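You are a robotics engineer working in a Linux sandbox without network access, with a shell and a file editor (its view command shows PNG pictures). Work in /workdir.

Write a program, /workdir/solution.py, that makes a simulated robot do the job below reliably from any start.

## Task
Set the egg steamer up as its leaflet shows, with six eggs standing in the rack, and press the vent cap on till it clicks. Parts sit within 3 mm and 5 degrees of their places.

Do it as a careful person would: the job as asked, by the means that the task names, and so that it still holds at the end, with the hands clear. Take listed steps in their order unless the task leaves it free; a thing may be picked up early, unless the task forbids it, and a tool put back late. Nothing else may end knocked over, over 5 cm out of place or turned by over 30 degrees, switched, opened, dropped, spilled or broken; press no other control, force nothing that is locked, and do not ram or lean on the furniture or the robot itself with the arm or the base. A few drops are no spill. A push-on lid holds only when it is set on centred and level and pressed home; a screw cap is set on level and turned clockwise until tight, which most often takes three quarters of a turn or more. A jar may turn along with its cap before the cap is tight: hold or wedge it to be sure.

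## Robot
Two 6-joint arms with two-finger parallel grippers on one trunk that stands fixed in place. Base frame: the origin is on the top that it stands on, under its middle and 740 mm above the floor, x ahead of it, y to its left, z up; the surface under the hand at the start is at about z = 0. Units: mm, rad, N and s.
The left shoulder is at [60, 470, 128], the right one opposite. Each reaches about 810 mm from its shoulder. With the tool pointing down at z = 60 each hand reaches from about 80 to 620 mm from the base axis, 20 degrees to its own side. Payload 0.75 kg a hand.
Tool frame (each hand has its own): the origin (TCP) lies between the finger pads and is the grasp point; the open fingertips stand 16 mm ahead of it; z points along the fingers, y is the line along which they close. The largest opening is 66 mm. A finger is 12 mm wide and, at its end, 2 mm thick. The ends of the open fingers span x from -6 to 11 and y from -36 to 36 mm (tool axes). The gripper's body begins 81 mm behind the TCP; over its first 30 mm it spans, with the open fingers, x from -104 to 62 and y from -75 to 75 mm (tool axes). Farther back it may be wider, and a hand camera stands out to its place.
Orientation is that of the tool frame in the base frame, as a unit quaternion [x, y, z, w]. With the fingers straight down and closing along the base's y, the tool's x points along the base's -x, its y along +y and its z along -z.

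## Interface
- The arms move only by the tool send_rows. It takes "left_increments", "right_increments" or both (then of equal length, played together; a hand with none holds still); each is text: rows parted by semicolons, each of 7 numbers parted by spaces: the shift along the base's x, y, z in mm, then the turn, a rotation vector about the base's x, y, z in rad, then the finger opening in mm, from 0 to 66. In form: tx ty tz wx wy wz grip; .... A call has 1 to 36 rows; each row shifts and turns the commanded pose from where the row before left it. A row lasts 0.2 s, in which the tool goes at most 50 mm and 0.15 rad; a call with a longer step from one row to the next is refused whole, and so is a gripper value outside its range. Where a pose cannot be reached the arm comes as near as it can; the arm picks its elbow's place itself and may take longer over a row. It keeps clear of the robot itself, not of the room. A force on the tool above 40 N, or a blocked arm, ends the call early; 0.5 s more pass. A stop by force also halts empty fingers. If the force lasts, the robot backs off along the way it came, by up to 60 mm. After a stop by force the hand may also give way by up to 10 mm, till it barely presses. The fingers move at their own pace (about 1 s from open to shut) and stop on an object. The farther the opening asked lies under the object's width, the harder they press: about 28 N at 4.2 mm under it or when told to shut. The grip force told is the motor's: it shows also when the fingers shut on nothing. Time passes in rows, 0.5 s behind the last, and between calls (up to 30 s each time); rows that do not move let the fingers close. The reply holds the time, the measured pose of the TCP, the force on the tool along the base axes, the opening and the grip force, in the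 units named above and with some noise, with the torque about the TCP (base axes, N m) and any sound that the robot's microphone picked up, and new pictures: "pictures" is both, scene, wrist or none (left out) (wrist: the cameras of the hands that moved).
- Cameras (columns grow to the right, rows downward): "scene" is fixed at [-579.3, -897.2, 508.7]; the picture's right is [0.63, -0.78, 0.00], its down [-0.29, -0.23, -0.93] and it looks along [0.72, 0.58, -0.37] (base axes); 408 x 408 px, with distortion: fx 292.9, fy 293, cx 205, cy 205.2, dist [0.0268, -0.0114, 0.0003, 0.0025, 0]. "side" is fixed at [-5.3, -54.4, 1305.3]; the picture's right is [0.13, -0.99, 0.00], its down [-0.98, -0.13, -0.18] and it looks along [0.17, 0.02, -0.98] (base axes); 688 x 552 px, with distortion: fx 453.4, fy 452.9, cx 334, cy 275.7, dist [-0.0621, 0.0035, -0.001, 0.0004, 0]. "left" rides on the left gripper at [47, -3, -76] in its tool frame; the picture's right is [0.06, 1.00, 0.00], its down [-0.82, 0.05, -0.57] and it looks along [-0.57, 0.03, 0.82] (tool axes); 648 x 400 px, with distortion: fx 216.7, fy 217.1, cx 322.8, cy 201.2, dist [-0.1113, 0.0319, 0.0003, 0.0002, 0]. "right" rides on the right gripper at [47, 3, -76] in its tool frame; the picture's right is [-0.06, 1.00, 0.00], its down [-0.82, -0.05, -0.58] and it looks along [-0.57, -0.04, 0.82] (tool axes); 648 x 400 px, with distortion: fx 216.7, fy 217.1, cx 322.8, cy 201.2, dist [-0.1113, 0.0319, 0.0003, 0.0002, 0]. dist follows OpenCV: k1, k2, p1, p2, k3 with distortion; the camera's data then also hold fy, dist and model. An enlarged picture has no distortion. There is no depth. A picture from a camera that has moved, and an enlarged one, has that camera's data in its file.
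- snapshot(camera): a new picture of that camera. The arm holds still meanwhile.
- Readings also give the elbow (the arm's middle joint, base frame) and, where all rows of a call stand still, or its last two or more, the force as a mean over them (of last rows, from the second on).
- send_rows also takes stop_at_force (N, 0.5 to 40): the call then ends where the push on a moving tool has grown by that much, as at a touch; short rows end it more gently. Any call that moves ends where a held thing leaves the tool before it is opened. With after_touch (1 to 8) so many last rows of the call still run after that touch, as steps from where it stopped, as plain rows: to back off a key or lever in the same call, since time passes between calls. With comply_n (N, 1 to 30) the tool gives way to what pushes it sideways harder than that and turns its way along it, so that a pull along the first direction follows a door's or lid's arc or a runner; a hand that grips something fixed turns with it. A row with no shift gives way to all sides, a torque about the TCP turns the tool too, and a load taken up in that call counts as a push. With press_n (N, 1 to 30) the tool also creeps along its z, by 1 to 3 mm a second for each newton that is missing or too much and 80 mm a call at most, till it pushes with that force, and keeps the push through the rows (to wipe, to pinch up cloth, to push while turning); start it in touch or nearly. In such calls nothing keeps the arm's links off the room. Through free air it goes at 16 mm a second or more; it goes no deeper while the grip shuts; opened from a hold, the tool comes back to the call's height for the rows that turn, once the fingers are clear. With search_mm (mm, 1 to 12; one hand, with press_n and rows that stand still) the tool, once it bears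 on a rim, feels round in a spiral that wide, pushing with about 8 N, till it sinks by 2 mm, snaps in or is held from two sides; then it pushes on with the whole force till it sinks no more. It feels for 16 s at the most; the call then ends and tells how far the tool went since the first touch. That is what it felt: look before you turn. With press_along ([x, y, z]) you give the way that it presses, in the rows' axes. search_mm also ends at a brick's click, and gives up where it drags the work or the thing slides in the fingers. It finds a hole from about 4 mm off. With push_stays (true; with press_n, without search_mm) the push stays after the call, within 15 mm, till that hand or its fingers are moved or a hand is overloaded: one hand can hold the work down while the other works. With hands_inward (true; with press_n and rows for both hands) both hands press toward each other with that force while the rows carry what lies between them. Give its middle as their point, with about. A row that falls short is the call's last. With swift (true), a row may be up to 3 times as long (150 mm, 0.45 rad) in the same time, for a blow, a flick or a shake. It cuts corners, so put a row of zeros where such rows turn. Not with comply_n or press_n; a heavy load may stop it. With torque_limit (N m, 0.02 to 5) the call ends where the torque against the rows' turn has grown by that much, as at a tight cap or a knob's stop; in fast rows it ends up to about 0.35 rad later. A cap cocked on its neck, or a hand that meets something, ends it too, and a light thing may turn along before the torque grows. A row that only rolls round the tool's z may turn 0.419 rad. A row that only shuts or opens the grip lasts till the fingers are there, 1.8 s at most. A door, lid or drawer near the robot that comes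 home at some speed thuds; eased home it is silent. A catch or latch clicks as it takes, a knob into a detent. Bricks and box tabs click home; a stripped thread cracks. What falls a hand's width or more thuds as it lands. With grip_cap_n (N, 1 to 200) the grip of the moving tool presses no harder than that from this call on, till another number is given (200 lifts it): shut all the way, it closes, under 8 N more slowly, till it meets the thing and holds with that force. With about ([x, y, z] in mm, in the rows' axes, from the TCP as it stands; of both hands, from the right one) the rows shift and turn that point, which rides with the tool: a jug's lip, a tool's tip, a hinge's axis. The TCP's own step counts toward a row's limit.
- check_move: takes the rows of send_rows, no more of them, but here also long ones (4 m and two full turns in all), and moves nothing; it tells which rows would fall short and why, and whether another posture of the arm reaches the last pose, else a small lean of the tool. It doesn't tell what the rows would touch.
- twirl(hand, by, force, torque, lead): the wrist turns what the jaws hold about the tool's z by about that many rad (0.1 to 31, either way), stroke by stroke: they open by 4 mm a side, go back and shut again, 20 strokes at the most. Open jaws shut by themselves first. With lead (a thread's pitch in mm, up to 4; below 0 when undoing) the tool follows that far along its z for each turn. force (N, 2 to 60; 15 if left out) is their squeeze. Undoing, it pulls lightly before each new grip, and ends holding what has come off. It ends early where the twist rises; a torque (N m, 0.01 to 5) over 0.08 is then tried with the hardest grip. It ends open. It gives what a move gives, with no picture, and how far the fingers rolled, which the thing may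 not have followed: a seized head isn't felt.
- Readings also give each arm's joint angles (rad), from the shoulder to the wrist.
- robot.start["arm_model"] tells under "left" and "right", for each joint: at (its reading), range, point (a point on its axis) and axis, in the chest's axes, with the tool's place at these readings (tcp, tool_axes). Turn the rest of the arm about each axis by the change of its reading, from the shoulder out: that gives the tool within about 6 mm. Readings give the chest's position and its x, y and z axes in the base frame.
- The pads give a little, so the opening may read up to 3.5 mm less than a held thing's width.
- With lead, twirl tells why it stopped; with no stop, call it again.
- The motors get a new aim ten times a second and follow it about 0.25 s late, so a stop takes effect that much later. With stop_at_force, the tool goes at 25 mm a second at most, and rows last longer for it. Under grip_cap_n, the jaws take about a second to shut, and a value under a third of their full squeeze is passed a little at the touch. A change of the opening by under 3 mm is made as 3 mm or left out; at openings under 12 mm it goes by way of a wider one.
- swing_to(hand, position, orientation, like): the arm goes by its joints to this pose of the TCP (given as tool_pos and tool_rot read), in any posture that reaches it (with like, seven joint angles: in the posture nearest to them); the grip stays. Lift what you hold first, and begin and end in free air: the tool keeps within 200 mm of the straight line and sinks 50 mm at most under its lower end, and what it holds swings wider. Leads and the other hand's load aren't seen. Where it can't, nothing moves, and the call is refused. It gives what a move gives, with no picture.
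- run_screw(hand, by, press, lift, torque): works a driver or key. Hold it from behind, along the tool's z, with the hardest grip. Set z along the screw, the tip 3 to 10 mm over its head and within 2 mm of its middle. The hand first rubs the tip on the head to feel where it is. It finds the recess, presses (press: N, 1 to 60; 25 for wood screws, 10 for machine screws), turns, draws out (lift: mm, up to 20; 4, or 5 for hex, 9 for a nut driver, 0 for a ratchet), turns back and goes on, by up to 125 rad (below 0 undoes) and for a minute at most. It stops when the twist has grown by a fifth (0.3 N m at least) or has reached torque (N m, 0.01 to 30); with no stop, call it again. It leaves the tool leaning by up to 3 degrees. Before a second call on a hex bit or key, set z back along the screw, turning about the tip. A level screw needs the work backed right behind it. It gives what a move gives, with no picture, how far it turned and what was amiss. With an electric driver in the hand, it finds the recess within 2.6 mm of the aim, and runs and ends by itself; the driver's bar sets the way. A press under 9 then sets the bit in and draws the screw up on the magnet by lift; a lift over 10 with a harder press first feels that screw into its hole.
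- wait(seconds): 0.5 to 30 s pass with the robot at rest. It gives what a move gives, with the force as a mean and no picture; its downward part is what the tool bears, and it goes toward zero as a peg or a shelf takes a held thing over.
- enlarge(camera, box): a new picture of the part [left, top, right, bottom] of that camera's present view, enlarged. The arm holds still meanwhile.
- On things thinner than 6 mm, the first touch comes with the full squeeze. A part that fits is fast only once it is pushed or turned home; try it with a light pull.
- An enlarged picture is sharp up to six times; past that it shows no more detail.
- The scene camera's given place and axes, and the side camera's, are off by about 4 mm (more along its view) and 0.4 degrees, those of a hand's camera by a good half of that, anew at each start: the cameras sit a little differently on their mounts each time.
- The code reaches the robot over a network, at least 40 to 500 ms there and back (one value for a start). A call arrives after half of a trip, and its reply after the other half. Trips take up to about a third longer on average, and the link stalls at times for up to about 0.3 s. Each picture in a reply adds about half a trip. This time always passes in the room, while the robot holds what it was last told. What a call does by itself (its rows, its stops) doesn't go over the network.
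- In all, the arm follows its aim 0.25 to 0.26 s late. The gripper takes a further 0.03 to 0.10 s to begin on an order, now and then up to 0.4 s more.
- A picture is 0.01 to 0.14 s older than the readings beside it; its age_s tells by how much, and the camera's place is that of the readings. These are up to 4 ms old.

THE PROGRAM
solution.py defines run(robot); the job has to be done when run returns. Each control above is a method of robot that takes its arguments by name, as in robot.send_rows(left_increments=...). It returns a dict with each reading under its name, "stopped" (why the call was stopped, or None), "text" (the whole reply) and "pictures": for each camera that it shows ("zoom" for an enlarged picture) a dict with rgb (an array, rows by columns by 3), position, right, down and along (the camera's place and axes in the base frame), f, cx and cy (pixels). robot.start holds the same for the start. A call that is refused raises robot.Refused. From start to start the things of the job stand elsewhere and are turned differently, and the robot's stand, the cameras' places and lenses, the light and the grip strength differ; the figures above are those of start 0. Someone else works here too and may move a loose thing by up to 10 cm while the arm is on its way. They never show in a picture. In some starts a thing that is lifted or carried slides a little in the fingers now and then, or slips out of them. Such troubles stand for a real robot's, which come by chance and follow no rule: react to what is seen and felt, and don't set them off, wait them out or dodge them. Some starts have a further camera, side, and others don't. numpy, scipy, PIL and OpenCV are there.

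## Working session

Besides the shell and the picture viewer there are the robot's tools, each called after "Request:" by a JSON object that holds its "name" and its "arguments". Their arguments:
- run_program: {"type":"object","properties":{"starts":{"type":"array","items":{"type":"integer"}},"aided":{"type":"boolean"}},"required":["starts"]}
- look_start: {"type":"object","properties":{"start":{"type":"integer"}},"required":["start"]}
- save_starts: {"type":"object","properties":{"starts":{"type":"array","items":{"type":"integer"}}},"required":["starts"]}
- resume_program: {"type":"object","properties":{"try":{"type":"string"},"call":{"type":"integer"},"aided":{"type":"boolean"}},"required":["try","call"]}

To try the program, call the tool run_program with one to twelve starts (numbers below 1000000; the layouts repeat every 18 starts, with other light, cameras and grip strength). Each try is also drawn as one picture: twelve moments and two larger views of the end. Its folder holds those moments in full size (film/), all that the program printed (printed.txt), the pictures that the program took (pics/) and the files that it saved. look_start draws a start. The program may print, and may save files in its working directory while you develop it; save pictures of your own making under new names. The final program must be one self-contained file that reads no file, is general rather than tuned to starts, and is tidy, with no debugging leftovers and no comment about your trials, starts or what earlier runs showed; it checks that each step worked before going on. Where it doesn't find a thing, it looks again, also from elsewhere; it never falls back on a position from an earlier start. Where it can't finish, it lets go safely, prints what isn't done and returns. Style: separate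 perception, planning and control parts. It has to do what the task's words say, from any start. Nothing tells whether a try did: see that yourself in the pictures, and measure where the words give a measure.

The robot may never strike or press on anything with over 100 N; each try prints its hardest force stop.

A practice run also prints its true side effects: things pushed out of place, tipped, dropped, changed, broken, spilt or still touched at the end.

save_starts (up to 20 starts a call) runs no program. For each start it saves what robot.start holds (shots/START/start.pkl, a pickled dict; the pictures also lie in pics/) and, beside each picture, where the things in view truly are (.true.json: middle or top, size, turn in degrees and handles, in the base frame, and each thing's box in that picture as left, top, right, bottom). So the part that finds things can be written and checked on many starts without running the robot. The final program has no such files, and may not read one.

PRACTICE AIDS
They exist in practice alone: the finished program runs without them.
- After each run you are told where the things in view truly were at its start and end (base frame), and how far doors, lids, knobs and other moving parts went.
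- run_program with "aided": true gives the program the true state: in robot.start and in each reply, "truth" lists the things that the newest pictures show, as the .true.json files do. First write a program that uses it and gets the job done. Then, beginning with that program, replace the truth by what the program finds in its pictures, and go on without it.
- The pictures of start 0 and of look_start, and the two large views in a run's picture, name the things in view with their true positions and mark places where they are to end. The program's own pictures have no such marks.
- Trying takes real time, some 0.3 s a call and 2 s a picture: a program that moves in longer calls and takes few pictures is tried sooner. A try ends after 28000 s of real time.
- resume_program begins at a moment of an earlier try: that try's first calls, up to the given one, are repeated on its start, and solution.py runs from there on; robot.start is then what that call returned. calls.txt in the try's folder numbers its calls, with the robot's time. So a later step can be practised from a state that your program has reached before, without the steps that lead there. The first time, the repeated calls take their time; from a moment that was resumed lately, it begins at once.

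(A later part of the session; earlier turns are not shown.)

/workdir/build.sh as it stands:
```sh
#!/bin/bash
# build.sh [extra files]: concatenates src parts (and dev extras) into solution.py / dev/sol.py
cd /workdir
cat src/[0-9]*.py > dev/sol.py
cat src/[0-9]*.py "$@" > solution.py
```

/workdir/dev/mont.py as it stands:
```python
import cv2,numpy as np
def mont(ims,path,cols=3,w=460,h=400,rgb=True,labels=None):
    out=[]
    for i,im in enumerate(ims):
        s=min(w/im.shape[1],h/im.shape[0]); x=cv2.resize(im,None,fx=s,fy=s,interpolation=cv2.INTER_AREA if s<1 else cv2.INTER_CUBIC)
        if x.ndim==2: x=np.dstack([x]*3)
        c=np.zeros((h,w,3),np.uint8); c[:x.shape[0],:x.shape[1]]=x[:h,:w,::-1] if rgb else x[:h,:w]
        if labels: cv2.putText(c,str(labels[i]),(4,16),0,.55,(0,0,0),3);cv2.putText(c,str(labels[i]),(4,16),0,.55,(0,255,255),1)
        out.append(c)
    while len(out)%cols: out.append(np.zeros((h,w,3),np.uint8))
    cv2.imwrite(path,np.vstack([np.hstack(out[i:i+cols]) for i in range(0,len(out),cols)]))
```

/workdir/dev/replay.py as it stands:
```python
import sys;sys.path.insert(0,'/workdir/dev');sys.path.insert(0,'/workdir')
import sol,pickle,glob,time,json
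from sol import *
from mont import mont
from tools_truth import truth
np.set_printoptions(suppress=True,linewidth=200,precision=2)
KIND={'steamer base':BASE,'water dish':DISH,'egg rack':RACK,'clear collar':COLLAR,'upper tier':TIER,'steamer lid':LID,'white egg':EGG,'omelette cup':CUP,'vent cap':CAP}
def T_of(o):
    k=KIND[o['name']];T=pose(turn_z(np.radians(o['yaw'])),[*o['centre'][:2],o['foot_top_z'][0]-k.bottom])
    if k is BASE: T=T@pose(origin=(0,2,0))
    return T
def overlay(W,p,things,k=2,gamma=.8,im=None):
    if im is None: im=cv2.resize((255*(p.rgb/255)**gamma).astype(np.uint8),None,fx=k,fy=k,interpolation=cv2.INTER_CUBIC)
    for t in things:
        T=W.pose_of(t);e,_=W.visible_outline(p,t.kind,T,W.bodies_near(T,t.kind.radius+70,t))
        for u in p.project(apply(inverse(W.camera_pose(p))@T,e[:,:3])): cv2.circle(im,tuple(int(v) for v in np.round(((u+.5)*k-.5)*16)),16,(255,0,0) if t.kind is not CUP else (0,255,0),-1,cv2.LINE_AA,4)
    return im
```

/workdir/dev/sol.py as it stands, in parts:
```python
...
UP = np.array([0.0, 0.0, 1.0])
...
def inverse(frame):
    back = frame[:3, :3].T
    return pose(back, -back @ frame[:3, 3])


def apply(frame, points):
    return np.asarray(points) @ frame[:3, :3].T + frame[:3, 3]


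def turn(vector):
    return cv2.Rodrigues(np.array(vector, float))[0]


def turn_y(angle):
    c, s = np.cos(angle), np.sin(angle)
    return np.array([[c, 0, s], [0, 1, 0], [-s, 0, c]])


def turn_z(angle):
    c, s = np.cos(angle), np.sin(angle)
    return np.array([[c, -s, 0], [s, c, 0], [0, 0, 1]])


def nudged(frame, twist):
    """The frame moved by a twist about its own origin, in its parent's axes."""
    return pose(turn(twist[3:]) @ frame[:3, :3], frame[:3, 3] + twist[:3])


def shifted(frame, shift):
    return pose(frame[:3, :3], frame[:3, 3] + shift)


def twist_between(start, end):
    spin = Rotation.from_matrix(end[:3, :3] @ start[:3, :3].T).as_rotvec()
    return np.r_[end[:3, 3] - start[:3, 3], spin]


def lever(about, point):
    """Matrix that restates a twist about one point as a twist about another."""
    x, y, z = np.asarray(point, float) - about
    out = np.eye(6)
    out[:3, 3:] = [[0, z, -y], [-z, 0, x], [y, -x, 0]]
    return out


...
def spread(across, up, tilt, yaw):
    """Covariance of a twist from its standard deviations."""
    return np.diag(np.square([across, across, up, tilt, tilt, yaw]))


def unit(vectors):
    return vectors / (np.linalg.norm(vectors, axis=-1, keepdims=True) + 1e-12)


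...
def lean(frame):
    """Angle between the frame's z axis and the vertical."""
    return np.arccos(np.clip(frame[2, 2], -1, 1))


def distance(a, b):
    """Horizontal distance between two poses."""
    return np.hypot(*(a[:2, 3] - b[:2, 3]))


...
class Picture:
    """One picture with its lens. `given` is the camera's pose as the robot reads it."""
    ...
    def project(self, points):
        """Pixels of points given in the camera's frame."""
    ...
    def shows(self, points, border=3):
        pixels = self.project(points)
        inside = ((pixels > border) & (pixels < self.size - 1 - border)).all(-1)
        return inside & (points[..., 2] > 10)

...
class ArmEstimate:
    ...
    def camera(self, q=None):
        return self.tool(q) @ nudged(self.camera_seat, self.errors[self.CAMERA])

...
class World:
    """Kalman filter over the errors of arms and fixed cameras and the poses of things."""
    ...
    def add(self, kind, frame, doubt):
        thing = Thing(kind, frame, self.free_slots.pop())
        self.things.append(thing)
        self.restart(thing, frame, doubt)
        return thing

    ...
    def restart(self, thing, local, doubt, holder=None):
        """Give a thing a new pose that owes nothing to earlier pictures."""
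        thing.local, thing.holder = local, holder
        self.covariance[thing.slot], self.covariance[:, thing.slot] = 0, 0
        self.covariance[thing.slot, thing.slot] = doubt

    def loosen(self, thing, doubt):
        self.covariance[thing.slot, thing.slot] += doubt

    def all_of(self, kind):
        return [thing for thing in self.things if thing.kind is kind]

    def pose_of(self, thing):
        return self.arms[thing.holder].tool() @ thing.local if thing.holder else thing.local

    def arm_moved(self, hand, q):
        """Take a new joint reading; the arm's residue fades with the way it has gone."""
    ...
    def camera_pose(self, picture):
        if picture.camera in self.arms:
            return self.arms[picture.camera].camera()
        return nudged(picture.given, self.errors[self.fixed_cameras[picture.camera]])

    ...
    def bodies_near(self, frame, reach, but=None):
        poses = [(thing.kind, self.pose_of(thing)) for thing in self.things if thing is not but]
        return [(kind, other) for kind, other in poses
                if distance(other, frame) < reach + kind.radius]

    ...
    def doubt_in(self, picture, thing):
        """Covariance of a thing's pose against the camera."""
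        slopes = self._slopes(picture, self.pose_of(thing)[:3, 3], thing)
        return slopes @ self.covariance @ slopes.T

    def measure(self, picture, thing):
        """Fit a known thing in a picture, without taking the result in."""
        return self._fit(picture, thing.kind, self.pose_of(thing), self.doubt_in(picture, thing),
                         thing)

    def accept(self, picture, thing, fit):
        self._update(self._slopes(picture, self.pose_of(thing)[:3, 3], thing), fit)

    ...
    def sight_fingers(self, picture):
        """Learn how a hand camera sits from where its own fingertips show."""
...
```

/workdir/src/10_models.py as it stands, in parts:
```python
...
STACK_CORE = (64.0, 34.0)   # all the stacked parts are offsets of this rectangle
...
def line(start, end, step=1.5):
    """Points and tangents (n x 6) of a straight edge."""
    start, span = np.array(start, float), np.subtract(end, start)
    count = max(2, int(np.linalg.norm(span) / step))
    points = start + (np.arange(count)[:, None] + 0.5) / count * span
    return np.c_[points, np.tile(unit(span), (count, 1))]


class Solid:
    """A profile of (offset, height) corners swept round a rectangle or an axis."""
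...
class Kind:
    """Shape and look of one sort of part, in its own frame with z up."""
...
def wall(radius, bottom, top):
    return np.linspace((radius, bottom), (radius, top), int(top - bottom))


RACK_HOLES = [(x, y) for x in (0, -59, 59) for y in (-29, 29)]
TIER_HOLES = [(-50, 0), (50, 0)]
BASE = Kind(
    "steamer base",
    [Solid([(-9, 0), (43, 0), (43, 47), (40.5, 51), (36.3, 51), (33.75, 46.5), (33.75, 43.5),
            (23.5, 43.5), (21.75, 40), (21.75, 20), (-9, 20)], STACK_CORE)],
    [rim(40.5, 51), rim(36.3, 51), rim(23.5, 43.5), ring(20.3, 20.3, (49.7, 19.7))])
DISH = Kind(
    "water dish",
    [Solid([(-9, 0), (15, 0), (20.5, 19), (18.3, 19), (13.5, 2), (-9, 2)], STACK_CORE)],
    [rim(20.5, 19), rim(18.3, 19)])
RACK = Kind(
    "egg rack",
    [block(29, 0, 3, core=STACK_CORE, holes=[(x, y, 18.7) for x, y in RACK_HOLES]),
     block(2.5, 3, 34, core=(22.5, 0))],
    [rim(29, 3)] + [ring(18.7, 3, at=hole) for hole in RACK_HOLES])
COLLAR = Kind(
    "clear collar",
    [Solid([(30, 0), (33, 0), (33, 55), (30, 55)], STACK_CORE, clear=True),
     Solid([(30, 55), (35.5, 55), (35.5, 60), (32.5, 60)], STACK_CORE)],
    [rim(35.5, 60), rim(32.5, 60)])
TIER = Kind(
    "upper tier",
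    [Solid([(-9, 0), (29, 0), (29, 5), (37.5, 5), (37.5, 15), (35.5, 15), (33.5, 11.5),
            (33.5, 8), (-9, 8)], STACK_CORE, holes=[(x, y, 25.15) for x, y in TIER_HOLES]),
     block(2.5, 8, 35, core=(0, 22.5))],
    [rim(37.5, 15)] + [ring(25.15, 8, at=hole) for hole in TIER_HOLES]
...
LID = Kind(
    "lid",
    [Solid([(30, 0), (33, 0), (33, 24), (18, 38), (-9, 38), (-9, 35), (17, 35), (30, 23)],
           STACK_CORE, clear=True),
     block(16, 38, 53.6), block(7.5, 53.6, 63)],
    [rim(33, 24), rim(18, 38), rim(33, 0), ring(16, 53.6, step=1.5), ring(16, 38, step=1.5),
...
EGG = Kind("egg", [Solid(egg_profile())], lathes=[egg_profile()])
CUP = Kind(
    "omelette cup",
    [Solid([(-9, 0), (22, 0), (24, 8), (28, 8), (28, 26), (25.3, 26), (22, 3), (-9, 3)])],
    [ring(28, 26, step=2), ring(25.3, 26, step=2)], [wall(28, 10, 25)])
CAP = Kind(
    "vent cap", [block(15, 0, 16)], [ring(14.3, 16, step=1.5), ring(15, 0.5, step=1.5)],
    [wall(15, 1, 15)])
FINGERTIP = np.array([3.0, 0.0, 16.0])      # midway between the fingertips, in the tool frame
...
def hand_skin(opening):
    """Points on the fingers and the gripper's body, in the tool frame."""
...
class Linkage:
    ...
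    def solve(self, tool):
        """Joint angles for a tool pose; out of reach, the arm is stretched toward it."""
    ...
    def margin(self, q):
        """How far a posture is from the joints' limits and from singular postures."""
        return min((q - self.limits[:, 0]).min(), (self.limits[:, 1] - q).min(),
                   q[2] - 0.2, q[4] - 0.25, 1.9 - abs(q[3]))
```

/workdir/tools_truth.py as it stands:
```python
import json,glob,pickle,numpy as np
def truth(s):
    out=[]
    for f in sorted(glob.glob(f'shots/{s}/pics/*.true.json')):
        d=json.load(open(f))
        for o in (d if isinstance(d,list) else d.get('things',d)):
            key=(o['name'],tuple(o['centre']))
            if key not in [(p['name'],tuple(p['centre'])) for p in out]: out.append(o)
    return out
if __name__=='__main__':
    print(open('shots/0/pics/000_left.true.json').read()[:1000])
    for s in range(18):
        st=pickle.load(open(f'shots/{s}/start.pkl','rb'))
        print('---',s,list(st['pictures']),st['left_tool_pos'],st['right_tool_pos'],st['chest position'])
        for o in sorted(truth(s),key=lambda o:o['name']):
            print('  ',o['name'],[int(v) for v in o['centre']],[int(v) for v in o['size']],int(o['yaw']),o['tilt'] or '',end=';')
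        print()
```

View /workdir/tmp/sides0.png

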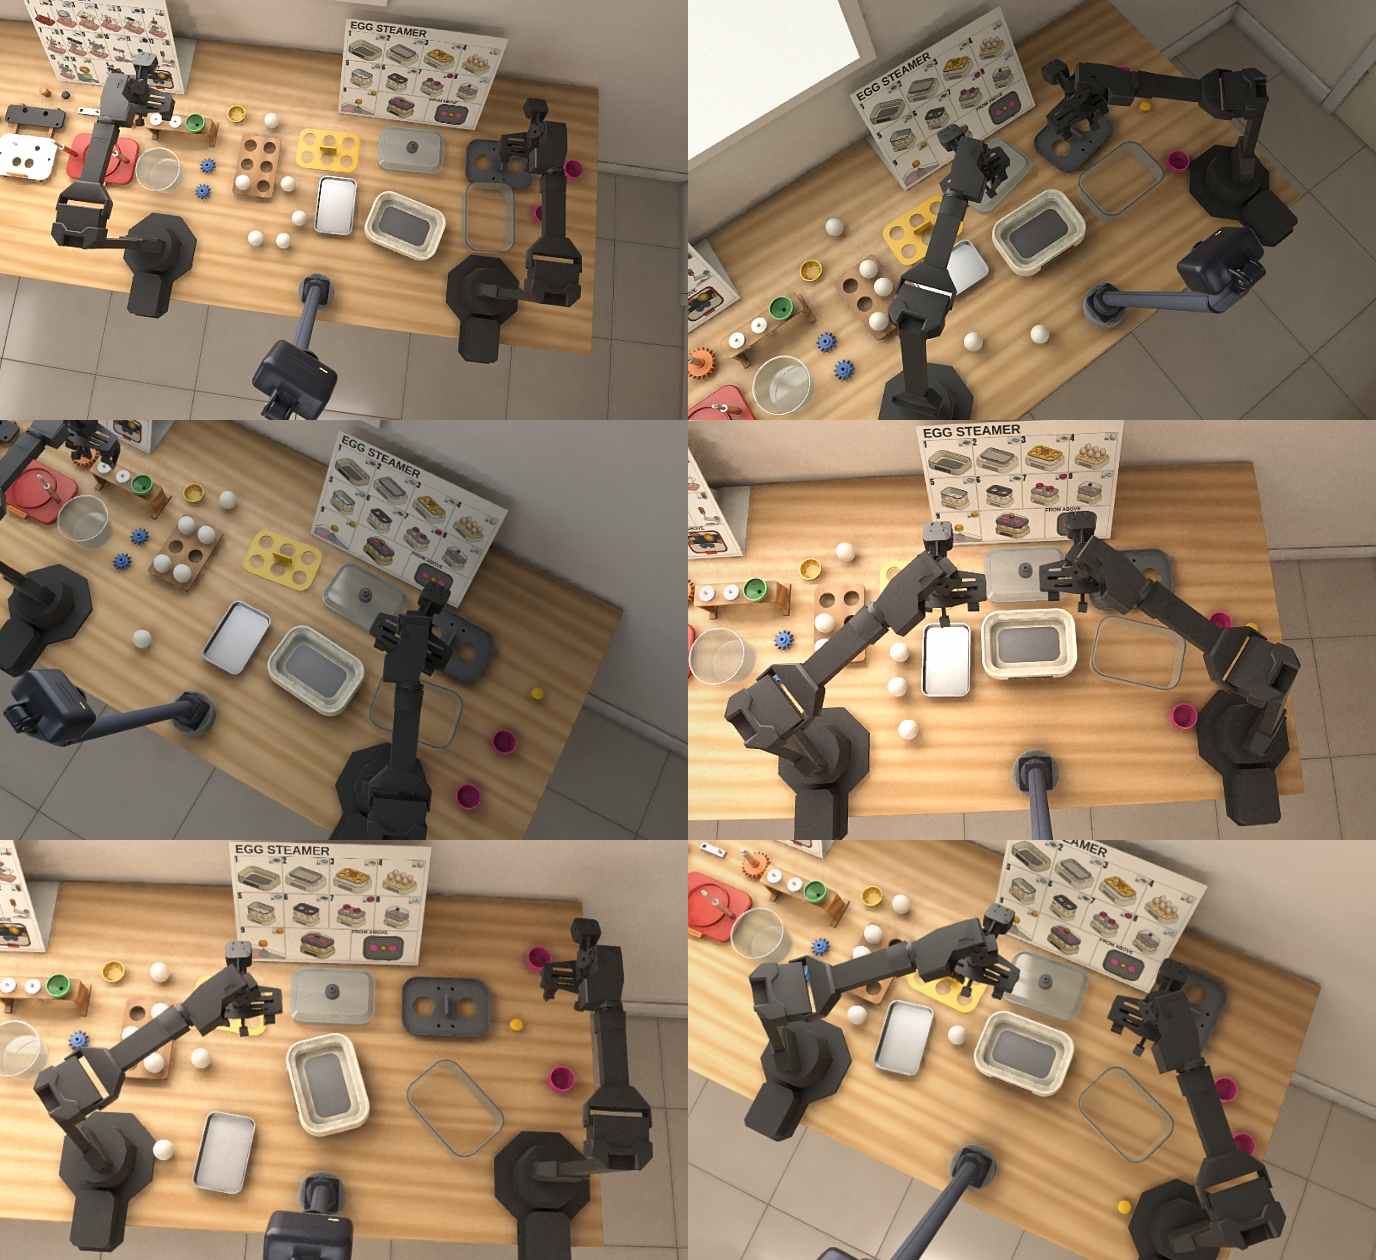

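```bash
cd /workdir; cat > src/40_planning.py <<'E'
# =============================================================================
# Planning
# =============================================================================

DOWN = turn_y(np.pi)
EIGHTHS = tuple(np.arange(24) * np.pi / 12)
HALVES = (0.0, np.pi)
QUARTERS = (np.pi / 2, -np.pi / 2)


@dataclass
class Grip:
    """How one kind of part is held."""
    holds: list         # (point between the pads, yaw of the hand, roll), in the part's frame
    depth: float        # how far the fingertips reach past that point
    width: float        # of the part there
    approach: float     # opening on the way down to the part
    release: float      # opening when letting go
    force: float
    pitches: tuple = (0, 0.15, 0.3, 0.45, 0.6)


def wall_holds(offset, z, slant):
    """Holds on the middle of either long wall."""
    y = STACK_CORE[1] + offset
    return [((0, side * y, z), yaw, -side * slant) for side in (-1, 1) for yaw in HALVES]


def centre_holds(z, yaws):
    return [((0, 0, z), yaw, 0.0) for yaw in yaws]


GRIPS = {
    DISH: Grip(wall_holds(18.5, 15, 0.0), 4, 2.5, 24, 13, 200),
    RACK: Grip(centre_holds(22, HALVES), 8, 5, 36, 24, 200),
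    EGG: Grip(centre_holds(0, EIGHTHS), 8, 43, 60, 51, 12, (0, 0.2, 0.4, 0.6, 0.8)),
    COLLAR: Grip(wall_holds(31.5, 45, 0.0), 8, 4, 28, 16, 200),
    TIER: Grip(centre_holds(24, QUARTERS), 8, 5, 36, 24, 200),
    CUP: Grip(centre_holds(20, EIGHTHS), 6, 56, 66, 64, 12),
    LID: Grip(centre_holds(46, EIGHTHS), 5, 32, 54, 48, 200),
    CAP: Grip(centre_holds(9, EIGHTHS), 5, 30, 52, 44, 200),
}


def grasps(kind):
    """Every tool pose, in the part's frame, from which the part can be held."""
    grip = GRIPS[kind]
    pad = FINGERTIP - grip.depth * UP
    pitches = sorted({sign * pitch for pitch in grip.pitches for sign in (-1, 1)})
    for (point, yaw, roll), pitch in itertools.product(grip.holds, pitches):
        rotation = turn((roll, 0, 0)) @ turn_z(yaw) @ turn_y(pitch) @ DOWN
        yield pose(rotation, point - rotation @ pad)


@dataclass
class Seat:
    """A place for a part: `local` on the thing `support`, or on the table without one."""
    support: Thing
    local: np.ndarray

    def turned(self, yaw):
        return Seat(self.support, self.local @ pose(turn_z(yaw)))

    def pose(self):
        return self.support.local @ self.local if self.support else self.local


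@dataclass
class Plan:
    hand: str
    grasp: np.ndarray       # the tool's pose in the part's frame
    seat: Seat
    cost: float


class Planner:
    """Chooses grasps and paths from the present estimate of the world."""

    CRUISE = 115.0          # loose things on the table are lower than this
    PICK_RISE, PLACE_RISE = 40.0, 70.0      # straight way needed above a grasp and a seat
    MAST = Kind("mast", [Solid([(-9, 0), (52, 0), (52, 45), (32, 60), (32, 400), (-9, 400)])])
    ARM_FOOT = Kind("arm foot", [Solid([(-9, 0), (112, 0), (112, 14), (72, 14), (72, 170),
                                        (-9, 170)])])
    LEAFLET_FOOT, LEAFLET_SLOPE = 535.0, 0.6    # leaflets lean at the back of the table

    def __init__(self, world, clutter):
        self.world, self.clutter = world, clutter
        self.fixtures = [(self.MAST, pose())] + [
            (self.ARM_FOOT, pose(origin=arm.linkage.shoulder * (1, 1, 0)))
            for arm in world.arms.values()]

    def bodies(self, but=None):
        return self.fixtures + [(thing.kind, thing.local) for thing in self.world.things
                                if thing is not but and not thing.holder]

    @staticmethod
    def clearance(points, bodies):
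        """Least distance of points from the bodies, up to 20 mm."""
        least = 20.0
        for kind, frame in bodies:
            local = apply(inverse(frame), points)
            near = ((np.hypot(local[:, 0], local[:, 1]) < kind.radius + least)
                    & (local[:, 2] < kind.top + least))
            if near.any():
                least = min(least, kind.clearance(local[near]).min())
        return least

    def posture_cost(self, hand, tool, rise):
        """Cost of working at a tool pose; infinite if it or the way above is out of reach."""
        arm = self.world.arms[hand]
        tilt = np.pi - lean(tool)
        if tilt > 0.9:
            return np.inf
        q = arm.solve(tool)
        if arm.linkage.margin(q) < 0.06:
            return np.inf
        if arm.linkage.margin(arm.solve(shifted(tool, rise * UP))) < 0.03:
            return np.inf
        return (12 * tilt ** 2 + 0.05 * q[5] ** 2 + 0.5 * q[3] ** 2
                + 6 * max(0, 0.6 - arm.linkage.margin(q)) ** 2)

    def crowding_cost(self, tool, opening, bodies):
        """Cost of what lies round the hand at a pose; infinite if it would touch."""
        points = apply(tool, hand_skin(opening))
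        gap = self.clearance(np.vstack([points, points + 12 * UP, points + 30 * UP]), bodies)
        if gap < 0.5 or points[:, 2].min() < 1:
            return np.inf
        leaflet = (points[:, 0] - self.LEAFLET_FOOT - self.LEAFLET_SLOPE * points[:, 2]).max()
        return (20 / (gap + 2) + 0.05 * max(0, leaflet + 15)
                + 4 * self.clutter.around(points[points[:, 2] < 60]).max(initial=0))

    def transfer(self, thing, seats, hands):
        """The cheapest way to put a thing on one of the seats, or None."""
        kind, grip = thing.kind, GRIPS[thing.kind]
        bodies = self.bodies(thing)
        picks = []
        for hand, grasp in itertools.product(hands, grasps(kind)):
            tool = thing.local @ grasp
            if abs(tool[2, 1]) < 0.3:
                picks.append((self.posture_cost(hand, tool, self.PICK_RISE), hand, grasp))
        best, places = None, {}
        for cost, hand, grasp in sorted(picks, key=lambda pick: pick[0]):
            if not cost < (best.cost if best else np.inf):
                break
            cost += self.crowding_cost(thing.local @ grasp, grip.approach, bodies)
            if not np.isfinite(cost):
                continue
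            plan = self.placing(kind, hand, grasp, seats, bodies, places)
            if plan and (best is None or cost + plan.cost < best.cost):
                best = Plan(hand, grasp, plan.seat, cost + plan.cost)
        return best

    def placing(self, kind, hand, grasp, seats, bodies, known):
        """The cheapest seat for a part held with this grasp; `known` keeps costs found before."""
        best = None
        for seat, yaw in itertools.product(seats, EIGHTHS if kind.round else HALVES):
            seat = seat.turned(yaw)
            tool = seat.pose() @ inverse(pose()) @ grasp
            key = (hand, *np.round(tool[:3].ravel(), 2))
            if key not in known:
                known[key] = self.posture_cost(hand, tool, self.PLACE_RISE)
                if np.isfinite(known[key]):
                    known[key] += self.crowding_cost(tool, GRIPS[kind].release, bodies)
            if known[key] < (best.cost if best else np.inf):
                best = Plan(hand, grasp, seat, known[key])
        return best

    def raised(self, hand, tool, rise):
        """The pose above a tool pose, drawn in toward the shoulder if it is out of reach."""
        arm = self.world.arms[hand]
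        inward = unit((arm.linkage.shoulder - tool[:3, 3]) * (1, 1, 0))
        for drawn in range(0, 250, 5):
            above = shifted(tool, rise * UP + drawn * inward)
            if arm.solve(above)[2] > 0.25:
                break
        return above

    def route(self, hand, goal, held=None):
        """Tool poses that lead to a goal over everything in the way."""
        arm = self.world.arms[hand]
        skin = hand_skin(66)
        if held:
            skin = np.vstack([skin, apply(held.local, held.kind.skin)])
        start, bodies = arm.tool(), self.bodies()[len(self.fixtures):]
        ends_low = [apply(end, skin)[:, 2].min() for end in (start, goal)]
        way = twist_between(start, goal)
        short = np.hypot(*way[:2]) + 120 * np.linalg.norm(way[3:]) < 45
        for height in np.arange(min(ends_low) if short else self.CRUISE, 260, 15):
            ends = [self.raised(hand, end, height - low) if height > low + 1 else end
                    for end, low in zip((start, goal), ends_low)]
            between = np.linspace(arm.solve(ends[0]), arm.solve(ends[1]), 3 if short else 20)
            swept = np.vstack([apply(arm.tool(q), skin) for q in between])
            if self.clearance(swept, bodies) > (4 if short else 19):
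                break
        rise = min(ends[0][2, 3] - start[2, 3], self.PICK_RISE)
        drop = min(ends[1][2, 3] - goal[2, 3], self.PICK_RISE)
        return [self.raised(hand, start, rise), ends[0], ends[1], self.raised(hand, goal, drop),
                goal]

    def parking(self, hand):
        """A pose out to the side, from which the arm hides little of the table."""
        shoulder = self.world.arms[hand].linkage.shoulder
        out = turn_z(np.sign(shoulder[1]) * 1.6)
        return pose(out @ DOWN, shoulder * (1, 1, 0) + out @ (320, 0, 230))


E
cat > src/50_control.py <<'E'
# =============================================================================
# Control
# =============================================================================

class Mishap(Exception):
    """A step went wrong in a way that another try may mend."""


class Hand:
    """Moves one arm by joint angles, making up for the friction in its joints.

    A joint stays put until its command has crossed a dead band, so each aim lies
    half that band beyond the goal; `bias` is what else parts command and reading.
    """

    def __init__(self, robot, world, name):
        self.robot, self.world, self.name = robot, world, name
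        self.arm = world.arms[name]
        self.linkage = self.arm.linkage
        self.command, self.bias = self.arm.q.copy(), np.zeros(6)
        self.opening, self.reply = 66.0, robot.start

    def read(self, reply):
        self.reply = reply
        reading = pose(Rotation.from_quat(reply[self.name + "_tool_rot"]).as_matrix(),
                       reply[self.name + "_tool_pos"])
        self.world.arm_moved(self.name, self.linkage.solve(reading))
        self.arm.opening = reply[self.name + "_width"]

    @staticmethod
    def dead_band(q):
        """Half the dead band of each joint; the shoulder's grows with its load."""
        load = abs(np.sin(q[1]) + 0.7 * np.sin(q[1] + q[2]))
        return 1e-3 * np.array([2.0, 6.0 + 6.0 * load, 6.0, 3.0, 3.0, 2.5])

    def send(self, commands, **options):
        """Play one row for each joint command. Returns why it was stopped, or None."""
        poses = [self.linkage.tool(q) for q in [self.command] + list(commands)]
        rows = [" ".join("%.5f" % value for value in (*twist_between(a, b), self.opening))
                for a, b in zip(poses, poses[1:])]
        for first in range(0, len(rows), 36):
            rows_text = {self.name + "_increments": ";".join(rows[first:first + 36])}
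            self.read(self.robot.send_rows(**rows_text, **options))
            if self.reply["stopped"]:
                self.command, self.bias = self.arm.q.copy(), np.zeros(6)
                return self.reply["stopped"]
        self.command = np.array(commands[-1])
        return None

    def _paced(self, commands, pace):
        """Rows along a path of joint commands, easing in and out; pace in mm a row."""
        corners = [self.command] + list(commands)
        path = np.vstack([np.linspace(a, b, 12, endpoint=False)
                          for a, b in zip(corners, corners[1:])] + corners[-1:])
        poses = [self.linkage.tool(q) for q in path]
        steps = np.array([twist_between(a, b) for a, b in zip(poses, poses[1:])])
        sizes = np.maximum(np.linalg.norm(steps[:, :3], axis=1) / pace,
                           np.linalg.norm(steps[:, 3:], axis=1) / min(0.13, pace / 200))
        along = np.r_[0, np.cumsum(sizes + 1e-9)]
        if along[-1] < 0.4:
            return path[-1:]
        speeds = np.r_[0.4, np.ones(int(np.ceil(max(0, along[-1] - 1.1)))), 0.55, 0.15]
        marks = np.cumsum(speeds) / speeds.sum() * along[-1]
        return np.transpose([np.interp(marks, along, joint) for joint in path.T])

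    def follow(self, tools, pace=40.0, **options):
        """Go through true tool poses. Returns why the move was stopped, or None."""
        last, aims, sense = self.arm.q, [], np.zeros(6)
        for tool in tools:
            q = self.arm.solve(tool)
            moving = np.abs(q - last) > 0.0008
            sense = np.where(moving, np.sign(q - last), sense)
            aims.append(np.where(sense != 0, q + self.bias + sense * self.dead_band(q),
                                 self.command))
            last = np.where(moving, q, last)
        stopped = self.send(self._paced(aims, pace), **options)
        if not stopped:
            slack = self.command - self.arm.q - sense * self.dead_band(self.arm.q)
            self.bias = np.where(sense != 0, slack, self.bias)
        return stopped

    def straight(self, goal, pace=15.0, **options):
        """Go to a true tool pose along a straight line."""
        start = self.arm.tool()
        way = twist_between(start, goal)
        shares = np.linspace(0, 1, 2 + int(np.linalg.norm(way[:3]) / 20))[1:]
        return self.follow([nudged(start, share * way) for share in shares], pace, **options)

    def settle(self, goal, across, up, tries=3, **options):
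        """Go to a pose and correct until within `across` and `up`. Returns the error left."""
        for _ in range(tries):
            if self.straight(goal, **options):
                raise Mishap("the %s hand was stopped: %s" % (self.name, self.reply["stopped"]))
            error = twist_between(goal, self.arm.tool())
            if (np.hypot(*error[:2]) < across and abs(error[2]) < up
                    and np.linalg.norm(error[3:]) < across / 80):
                break
        return error

    def set_fingers(self, opening, force=200):
        self.opening = opening
        return self.send([self.command], grip_cap_n=force)


E
cat > src/60_job.py <<'E'
# =============================================================================
# The job
# =============================================================================

class GiveUp(Exception):
    """The job cannot be finished."""


SEAT_HEIGHTS = {DISH: 20.3, RACK: 43.5, EGG: 15.6, COLLAR: 43.5, TIER: 55.0, CUP: 2.0,
                LID: 8.0, CAP: 54.0}
DROPS = {DISH: 15.0}


class Job:
    def __init__(self, robot):
        self.robot = robot
        self.world = World(robot.start)
        self.hands = {name: Hand(robot, self.world, name) for name in self.world.arms}
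        self.eyes = Eyes(robot, self.world, self.hands)
        self.planner = Planner(self.world, self.eyes.clutter)
        self.working = None

    # ---- moving about

    def travel(self, hand, goal, held=None):
        stopped = hand.follow(self.planner.route(hand.name, goal, held), 30 if held else 44)
        if stopped:
            raise Mishap("the %s hand was stopped: %s" % (hand.name, stopped))

    def park(self, hand):
        hand.opening = 66.0
        self.travel(hand, self.planner.parking(hand.name))

    def take_turn(self, name):
        """Only one hand is over the table at a time."""
        if self.working and self.working.name != name:
            self.park(self.working)
        self.working = self.hands[name]
        return self.working

    # ---- picking and placing

    def pick(self, thing, plan):
        hand, grip = self.take_turn(plan.hand), GRIPS[thing.kind]
        hand.opening = 66.0
        self.travel(hand, self.planner.raised(hand.name, thing.local @ plan.grasp, 70))
        self.world.loosen(thing, spread(1, 0.1, 0.001, 0.01))
        if not self.eyes.look(hand, [thing])[0]:
            raise Mishap("lost sight of the " + thing.kind.name)
        hand.opening = grip.approach
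        hand.settle(shifted(thing.local @ plan.grasp, 26 * UP), 2.5, 5, tries=2)
        self.eyes.look(hand, [thing])
        hand.settle(thing.local @ plan.grasp, 1.2, 1.2)
        hand.set_fingers(0, grip.force)
        tool = hand.arm.tool()
        local = inverse(tool) @ thing.local
        pivot = lever(FINGERTIP - grip.depth * UP, local[:3, 3])
        doubt = np.diag(np.square([1.5, 2, 1.5, 0.06, 0.03, 0.03]))
        self.world.restart(thing, local, pivot @ doubt @ pivot.T, hand.name)
        hand.straight(shifted(tool, 35 * UP), 10)
        self.eyes.look(hand, [thing])
        return hand

    def place(self, hand, thing, seat):
        kind, grip = thing.kind, GRIPS[thing.kind]

        def goal(height):
            return shifted(seat.pose() @ inverse(thing.local), height * UP)

        drop = DROPS.get(kind, 0.0)
        self.travel(hand, goal(68), thing)
        for height in (68, drop + 14):
            if height < 68:
                hand.settle(goal(height), 2, 3, tries=2)
            pivot = lever(FINGERTIP - grip.depth * UP, thing.local[:3, 3])
            self.world.loosen(thing, pivot @ spread(0.5, 0.5, 0.01, 0.005) @ pivot.T)
            self.eyes.look(hand, [thing] + ([seat.support] if seat.support else []))
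        hand.settle(goal(drop + 6), 0.7, 2.5, tries=4)
        error = hand.settle(goal(drop), 1.0, 1.0, tries=3, pace=6)
        print("   placed", kind.name, error[:3].round(1), hand.reply[hand.name + "_contact_force"])
        hand.set_fingers(grip.release)
        self.world.restart(thing, seat.pose(), spread(2, 2, 0.03, 0.02))
        tool = hand.arm.tool()
        hand.straight(shifted(tool, 25 * UP), 10)
        hand.opening = 66.0
        hand.straight(self.planner.raised(hand.name, tool, 70), 25)
        self.eyes.look(hand, [thing] + ([seat.support] if seat.support else []))
        error = twist_between(seat.pose(), thing.local)
        print("   seated", kind.name, error[:3].round(1), np.degrees(error[3:]).round(1))
        thing.seated = True

    def install(self, kind, support, spots=((0, 0),)):
        for spot in spots:
            seat = Seat(support, pose(origin=(*spot, SEAT_HEIGHTS[kind])))
            loose = [thing for thing in self.world.all_of(kind) if not thing.seated]
            thing = min(loose, key=lambda thing: distance(thing.local, seat.pose()))
            plan = self.planner.transfer(thing, [seat], list(self.hands))
            print(kind.name, plan.hand, round(plan.cost, 1), round(self.robot_time()))
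            hand = self.pick(thing, plan)
            self.place(hand, thing, plan.seat)
        return thing

    def robot_time(self):
        return max(hand.reply["t"] for hand in self.hands.values())

    def work(self):
        for hand in self.hands.values():
            self.world.sight_fingers(Picture(hand.name, self.robot.start["pictures"][hand.name]))
            self.park(hand)
        self.eyes.survey()
        base = self.world.all_of(BASE)[0]
        self.install(DISH, base)
        rack = self.install(RACK, base)
        self.install(EGG, rack, RACK_HOLES)
        collar = self.install(COLLAR, base)
        tier = self.install(TIER, collar)
        self.install(CUP, tier, TIER_HOLES)
        lid = self.install(LID, tier)
        self.install(CAP, lid)
        self.park(self.working)


def run(robot):
    Job(robot).work()
E
cat > src/30_eyes.py <<'E'
# =============================================================================
# Perception: looking for parts and at them
# =============================================================================

class Clutter:
    def around(self, points):
        return np.zeros(len(points))


class Eyes:
    GOOD_SCORE = 0.35

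    def __init__(self, robot, world, hands):
        self.robot, self.world, self.hands = robot, world, hands
        self.clutter = Clutter()
        self.lenses = {name: Picture(name, data) for name, data in robot.start["pictures"].items()}

    def shoot(self, camera, points):
        """A picture of the part of a camera's view that holds the points; None if none show."""
        lens = self.lenses[camera]
        local = apply(inverse(self.world.camera_pose(lens)), points)
        pixels = lens.project(local[local[:, 2] > 20])
        if not lens.shows(local).any():
            return None
        low, high = np.maximum(pixels.min(0) - 25, 0), np.minimum(pixels.max(0) + 25, lens.size)
        if ((high - low) / lens.size).max() > 0.8:
            reply = self.robot.snapshot(camera=camera)
            data = reply["pictures"][camera]
        else:
            reply = self.robot.enlarge(camera=camera, box=[int(v) for v in (*low, *high)])
            data = reply["pictures"]["zoom"]
        for name, hand in self.hands.items():
            if name + "_tool_pos" in reply:
                hand.read(reply)
        return Picture(camera, data)

    def update(self, picture, thing):
        fit = self.world.measure(picture, thing)
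        good = fit is not None and fit.score > self.GOOD_SCORE
        if good:
            self.world.accept(picture, thing, fit)
        return good

    def look(self, hand, things):
        """Measure things with a hand's camera. Tells for each whether it was found."""
        points = np.vstack([apply(self.world.pose_of(thing), thing.kind.skin) for thing in things])
        picture = self.shoot(hand.name, points)
        return [picture is not None and self.update(picture, thing) for thing in things]


E
cat > dev/hook.py <<'E'


# ---------------- DEV HOOK (not part of the final program) ----------------
import pickle, time, sys, traceback
np.set_printoptions(suppress=True, linewidth=200, precision=1)
_KIND={'steamer base':BASE,'water dish':DISH,'egg rack':RACK,'clear collar':COLLAR,'upper tier':TIER,'steamer lid':LID,'white egg':EGG,'omelette cup':CUP,'vent cap':CAP}
_LOG=[];_MOV=[];_VERB=True
def _T_of(o):
    k=_KIND[o['name']];T=pose(turn_z(np.radians(o['yaw'])),[*o['centre'][:2],o['foot_top_z'][0]-k.bottom])
    return T@pose(origin=(0,2,0)) if k is BASE else T
_upd=Eyes.update;_meas=World.measure
def _measure(W,p,t):
    S=W.doubt_in(p,t);T0=W.pose_of(t);f=_meas(W,p,t)
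    if not hasattr(p,'n'): p.n=len({id(l['pic']) for l in _LOG});p.data=dict(rgb=cv2.imencode('.png',p.rgb)[1],f=p.focal[0],fy=p.focal[1],cx=p.centre[0],cy=p.centre[1],dist=p.lens,right=p.given[:3,0],down=p.given[:3,1],along=p.given[:3,2],position=p.given[:3,3])
    a=W.arms.get(p.camera)
    _LOG.append(dict(n=p.n,pic=p.data,cam=p.camera,camT=W.camera_pose(p),tool=a and a.tool(),q=a and a.q,opening=a and a.opening,kind=t.kind.name,T0=T0,S=S,held=t.holder,seated=t.seated,
        T=nudged(T0,f.twist) if f else None,score=f and f.score,seen=f and f.seen,bodies=[(k.name,T) for k,T in W.bodies_near(T0,t.kind.radius+70,t)]))
    if _VERB: print('      #%d %s %s%s'%(p.n,p.camera,t.kind.name,' held' if t.holder else ''),'none' if f is None else 'sc %.2f seen %.2f %s %s'%(f.score,f.seen,f.twist[:3],np.degrees(f.twist[3:])))
    return f
World.measure=_measure
_follow=Hand.follow
def _fol(h,tools,*a,**k):
    q0,c0=h.arm.q.copy(),h.command.copy();r=_follow(h,tools,*a,**k)
    _MOV.append(dict(h=h.name,q0=q0,c0=c0,goal=h.arm.solve(tools[-1]),q=h.arm.q.copy(),c=h.command.copy(),err=twist_between(tools[-1],h.arm.tool()),way=twist_between(h.arm.tool(q0),tools[-1]),F=h.reply[h.name+'_contact_force'],t=h.reply['t'],stop=r))
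    if r: print('   STOP',r,h.reply['text'][:400])
    return r
Hand.follow=_fol
_sf=Hand.set_fingers
def _setf(h,*a,**k):
    r=_sf(h,*a,**k)
    if _VERB: print('      fingers',a,h.arm.opening,h.reply[h.name+'_grasp_force'],r,h.reply.get('sound',''))
    return r
Hand.set_fingers=_setf
_run=run
def run(robot):
    t0=time.process_time()
    try: _run(robot)
    except Exception: traceback.print_exc(file=sys.stdout)
    pickle.dump(_LOG,open('fits.pkl','wb'));pickle.dump(_MOV,open('moves.pkl','wb'));print('cpu %.0f'%(time.process_time()-t0))
E
cat > dev/aided.py <<'E'
def _survey(E):
    r=E.robot.snapshot(camera='side')
    for o in r['truth']:
        if o['name'] in _KIND:
            k=_KIND[o['name']];E.world.add(k,_T_of(o),spread(4,.5,.002,.02))
    for y in(-450,-50,330):
        p=E.shoot('side',np.array([(x,y+d,0) for x in(50,600) for d in(-270,270)]))
        for t in E.world.things:
            if abs(t.local[1,3]-y)<200: E.update(p,t)
Eyes.survey=_survey
E
./build.sh dev/hook.py dev/aided.py; cat > tmp/p1.py <<'E'
import sys;sys.path.insert(0,'dev')
from replay import *
s=3;st=pickle.load(open(f'shots/{s}/start.pkl','rb'));W=World(st)
for o in truth(s):
    if o['name'] in KIND: W.add(KIND[o['name']],T_of(o),spread(1,1,.01,.01))
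P=Planner(W,Clutter());base=W.all_of(BASE)[0]
def inst(kind,sup,spots=((0,0),)):
    for spot in spots:
        seat=Seat(sup,pose(origin=(*spot,SEAT_HEIGHTS[kind])));th=[t for t in W.all_of(kind) if not t.seated][0];t0=time.time()
        pl=P.transfer(th,[seat],['left','right']);a=W.arms[pl.hand]
        print(kind.name,pl.hand,round(pl.cost,1),a.solve(th.local@pl.grasp),a.solve(pl.seat.pose()@pl.grasp),'%.2f'%(time.time()-t0))
        th.local=pl.seat.pose();th.seated=True
    return th
inst(DISH,base);r=inst(RACK,base);inst(EGG,r,RACK_HOLES);c=inst(COLLAR,base);t=inst(TIER,c);inst(CUP,t,TIER_HOLES);l=inst(LID,t);inst(CAP,l)
E
python3 tmp/p1.py
```

```text
Traceback (most recent call last):
  File "/workdir/tmp/p1.py", line 14, in <module>
    inst(DISH,base);r=inst(RACK,base);inst(EGG,r,RACK_HOLES);c=inst(COLLAR,base);t=inst(TIER,c);inst(CUP,t,TIER_HOLES);l=inst(LID,t);inst(CAP,l)
    ~~~~^^^^^^^^^^^
  File "/workdir/tmp/p1.py", line 10, in inst
    pl=P.transfer(th,[seat],['left','right']);a=W.arms[pl.hand]
                                                       ^^^^^^^
AttributeError: 'NoneType' object has no attribute 'hand'
```

```bash
cd /workdir; python3 - <<'E'
s=open('src/40_planning.py').read()
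s=s.replace('''    pitches: tuple = (0, 0.15, 0.3, 0.45, 0.6)
''','''    pitches: tuple = (0, 0.15, 0.3, 0.45, 0.6)
    drop: float = 0.0   # let go this far above a seat that has no room for the fingers
''')
s=s.replace("4, 2.5, 24, 13, 200),","4, 2.5, 24, 13, 200, drop=15),")
s=s.replace("tool = seat.pose() @ inverse(pose()) @ grasp","tool = shifted(seat.pose() @ grasp, GRIPS[kind].drop * UP)")
open('src/40_planning.py','w').write(s)
s=open('src/60_job.py').read()
s=s.replace("DROPS = {DISH: 15.0}\n","").replace("DROPS.get(kind, 0.0)","grip.drop")
open('src/60_job.py','w').write(s)
E
./build.sh dev/hook.py dev/aided.py; python3 tmp/p1.py
```

```text
water dish left 6.5 [-0.84  0.26  2.02  0.    0.86 -0.8 ] [-1.04  0.97  0.77 -0.    1.39  0.53] 0.06
egg rack left 1.9 [-0.51  0.63  1.45 -0.    1.06  1.08] [-1.13  0.85  0.92 -0.    1.38  0.44] 0.02
egg left 4.0 [-0.02  0.03  2.24  0.    0.87 -0.06] [-1.17  0.8   1.01  0.    1.32 -0.91] 0.26
egg left 4.1 [-0.01  0.2   2.04  0.    0.9  -0.05] [-1.07  0.9   0.83  0.    1.4  -0.81] 0.26
egg left 5.3 [-0.09  0.71  1.29  0.    1.14 -0.94] [-1.13  0.62  1.32  0.    1.2  -0.08] 0.34
egg left 4.0 [-0.68  0.18  2.09  0.    0.86 -0.1 ] [-1.02  0.71  1.17  0.    1.26 -0.23] 0.28
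egg left 4.5 [-1.35 -0.06  2.36 -0.    0.84  0.08] [-1.21  1.04  0.59  0.    1.52 -2.  ] 0.26
egg left 5.7 [-0.72 -0.04  2.36 -0.27  0.78  1.46] [-1.15  0.97  0.72  0.07  1.26 -0.38] 0.27
clear collar right 2.7 [ 1.11  0.13  2.08  0.    0.93 -0.19] [ 1.25  0.73  1.03  0.    1.37 -0.33] 0.04
upper tier right 1.9 [ 0.54  0.62  1.46 -0.    1.06  0.52] [ 1.12  0.81  0.78 -0.    1.55  1.12] 0.02
omelette cup right 4.5 [ 1.21 -0.15  2.46  0.01  0.97  0.07] [1.14 0.88 0.68 0.06 1.45 2.7 ] 0.25
omelette cup right 2.9 [ 0.1   0.12  2.19  0.    0.83 -0.07] [ 1.08  0.64  1.07 -0.    1.43  0.03] 0.35
lid left 4.3 [-0.91  1.02  0.68  0.12  1.16 -0.42] [-1.2   0.61  1.05  0.19  1.26 -0.71] 0.16
vent cap right 3.8 [-0.1   0.11  2.26 -0.21  0.78  1.67] [ 1.13  0.68  0.84 -0.01  1.47  0.08] 0.28
```

```bash
cd /workdir; sed -i 's/return (12 \* tilt \*\* 2 + 0.05/return (8 * tilt + 10 * tilt ** 2 + 0.05/' src/40_planning.py; ./build.sh dev/hook.py dev/aided.py; python3 tmp/p1.py
```

```text
water dish left 6.5 [-0.84  0.26  2.02  0.    0.86 -0.8 ] [-1.04  0.97  0.77 -0.    1.39  0.53] 0.09
egg rack left 1.9 [-0.51  0.63  1.45 -0.    1.06  1.08] [-1.13  0.85  0.92 -0.    1.38  0.44] 0.03
egg left 4.0 [-0.02  0.03  2.24  0.    0.87 -0.06] [-1.17  0.8   1.01  0.    1.32 -0.91] 0.33
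egg left 4.1 [-0.01  0.2   2.04  0.    0.9  -0.05] [-1.07  0.9   0.83  0.    1.4  -0.81] 0.30
egg left 5.3 [-0.09  0.71  1.29  0.    1.14 -0.94] [-1.13  0.62  1.32  0.    1.2  -0.08] 0.45
egg left 4.0 [-0.68  0.18  2.09  0.    0.86 -0.1 ] [-1.02  0.71  1.17  0.    1.26 -0.23] 0.32
egg left 4.5 [-1.35 -0.06  2.36 -0.    0.84  0.08] [-1.21  1.04  0.59  0.    1.52 -2.  ] 0.28
egg left 8.7 [-0.72 -0.04  2.36 -0.27  0.78  1.46] [-1.15  0.97  0.72  0.07  1.26 -0.38] 0.39
clear collar right 2.7 [ 1.11  0.13  2.08  0.    0.93 -0.19] [ 1.25  0.73  1.03  0.    1.37 -0.33] 0.04
upper tier right 1.9 [ 0.54  0.62  1.46 -0.    1.06  0.52] [ 1.12  0.81  0.78 -0.    1.55  1.12] 0.02
omelette cup right 6.8 [ 1.21 -0.15  2.46  0.01  0.97  0.07] [1.14 0.88 0.68 0.06 1.45 2.7 ] 0.36
omelette cup right 2.9 [ 0.1   0.12  2.19  0.    0.83 -0.07] [ 1.08  0.64  1.07 -0.    1.43  0.03] 0.31
lid left 8.7 [-0.91  1.02  0.68  0.12  1.16 -0.42] [-1.2   0.61  1.05  0.19  1.26 -0.71] 0.27
vent cap right 6.1 [-0.1   0.11  2.26 -0.21  0.78  1.67] [ 1.13  0.68  0.84 -0.01  1.47  0.08] 0.42
```

Request:
{"name": "run_program", "arguments": {"starts": [3], "aided": true}}

```text
start 3: the program ran to its end; ended at 28 s after 13 calls; force stops 1, the hardest at 52 N; side effects: steamer dish is still touched; picture: runs/010_start3/film.png
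truly, at the start (base frame, mm): steamer base middle [283.0, 0.0, 26.0], turned -90.0 degrees; water dish middle [260.0, 190.0, 10.0], turned 178.0 degrees; egg rack middle [446.0, 257.0, 17.0], turned -91.0 degrees; clear collar middle [248.0, -240.0, 30.0], turned 74.0 degrees; upper tier middle [434.0, -246.0, 18.0], turned -89.0 degrees; omelette cup middle [107.0, -337.0, 13.0], turned 95.0 degrees; omelette cup middle [313.0, -444.0, 13.0], turned 70.0 degrees; steamer lid middle [455.0, 0.0, 32.0], turned -90.0 degrees; white egg middle [295.0, 464.0, 36.0], turned 2.0 degrees; white egg middle [354.0, 466.0, 36.0], turned 2.0 degrees; white egg middle [529.0, 426.0, 28.0], turned -26.0 degrees; white egg middle [279.0, 294.0, 28.0], turned 87.0 degrees; white egg middle [105.0, 274.0, 28.0], turned -37.0 degrees; white egg middle [201.0, 298.0, 28.0], turned -159.0 degrees; vent cap middle [300.0, -523.0, 8.0], turned -33.0 degrees; steamer leaflet middle [639.0, 0.0, 133.0], turned -90.0 degrees
truly, at the end (base frame, mm): steamer base middle [283.0, 0.0, 26.0], turned -90.0 degrees; water dish middle [262.0, 188.0, 10.0], turned 178.0 degrees; egg rack middle [446.0, 257.0, 17.0], turned -91.0 degrees; clear collar middle [248.0, -240.0, 30.0], turned 74.0 degrees; upper tier middle [434.0, -246.0, 18.0], turned -89.0 degrees; omelette cup middle [107.0, -337.0, 13.0], turned 95.0 degrees; omelette cup middle [313.0, -444.0, 13.0], turned 70.0 degrees; steamer lid middle [455.0, 0.0, 32.0], turned -90.0 degrees; white egg middle [295.0, 464.0, 36.0], turned 2.0 degrees; white egg middle [354.0, 466.0, 36.0], turned 2.0 degrees; white egg middle [529.0, 426.0, 28.0], turned -26.0 degrees; white egg middle [342.0, 317.0, 25.0], turned 92.0 degrees; white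 egg middle [105.0, 274.0, 28.0], turned -37.0 degrees; white egg middle [201.0, 298.0, 28.0], turned -159.0 degrees; vent cap middle [300.0, -523.0, 8.0], turned -33.0 degrees; wooden egg stand middle [355.0, 437.0, 11.0], turned 2.0 degrees
 [ 0.3 -1.  -4. ] [-0. -0.  0.]
      #1 side steamer base sc 0.62 seen 1.00 [ 1.  -0.9 -1.3] [-0.1  0.1 -0. ]
      #1 side clear collar sc 0.78 seen 1.00 [ 0.3 -0.1  1.4] [-0.  -0.1 -0.2]
      #1 side upper tier sc 0.70 seen 1.00 [ 0.9 -1.3 -0.1] [ 0.  -0.1 -0.4]
      #1 side lid sc 0.56 seen 0.95 [-0.2 -0.2  0.4] [ 0. -0. -0.]
      #2 side water dish sc 0.64 seen 1.00 [-0.7 -1.2  0.2] [ 0.   0.  -0.2]
      #2 side egg rack sc 0.67 seen 0.98 [ 0.6 -0.4 -1.4] [-0.1  0.1  0.3]
      #2 side egg sc 0.84 seen 1.00 [ 0.1  0.2 -0.5] [-0. -0. -0.]
      #2 side egg sc 0.80 seen 1.00 [ 0.2  0.6 -0.5] [-0. -0. -0.]
      #2 side egg sc 0.72 seen 1.00 [ 1.1 -0.  -0.4] [-0. -0. -0.]
      #2 side egg sc 0.69 seen 1.00 [ 0.7 -0.3 -0.2] [-0. -0. -0.]
      #2 side egg sc 0.79 seen 1.00 [ 0.   0.2 -0.2] [-0. -0. -0.]
      #2 side egg sc 0.73 seen 1.00 [-0.4  0.4 -0.1] [ 0. -0.  0.]
water dish left 6.4 11
      #3 left water dish sc 0.45 seen 0.84 [ 12.9   2.5 -19.3] [ 1.5 -0.4 -0.2]
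      #4 left water dish sc 0.45 seen 0.46 [ 0.6 -0.4  1.1] [-0.2  0.   0.2]
   STOP stopped in row 3 (left hand): the force on the tool passed its limit at 52 N (the readings are from after the stop); the commanded pose is now the measured one t: 27.6
left_tool_pos: [277.6, 240.7, 19.3]
left_tool_rot: [0.03, 0.999, 0.0, 0.013]
left_contact_force: [-1.5, 1.6, 15.1]
left_torque: [-0.33, 0.16, -0.04]
left_width: 23.0
left_grasp_force: 0.1
left_joint angles: [0.824, 0.103, 0.0, 2.204, -0.026, 0.817, 0.782]
left_elbow: [121.0, 403.9, 419.9]
right_tool_pos: [50.5, -790.0, 232.5]
right_tool_rot: [0.717, 0.697, 0.008, 0.007]
right_contact_force
Traceback (most recent call last):
  File "solution.py", line 1342, in run
    try: _run(robot)
         ~~~~^^^^^^^
  File "solution.py", line 1305, in run
    Job(robot).work()
    ~~~~~~~~~~~~~~~^^
  File "solution.py", line 1293, in work
    self.install(DISH, base)
    ~~~~~~~~~~~~^^^^^^^^^^^^
  File "solution.py", line 1280, in install
    hand = self.pick(thing, plan)
  File "solution.py", line 1234, in pick
    hand.settle(thing.local @ plan.grasp, 1.2, 1.2)
    ~~~~~~~~~~~^^^^^^^^^^^^^^^^^^^^^^^^^^^^^^^^^^^^
  File "solution.py", line 1171, in settle
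    raise Mishap("the %s hand was stopped: %s" % (self.name, self.reply["stopped"]))
<run_path>.Mishap: the left hand was stopped: stopped in row 3 (left hand): the force on the tool passed its limit at 52 N (the readings are from after the stop); the commanded pose is now the measured one
cpu 3
```

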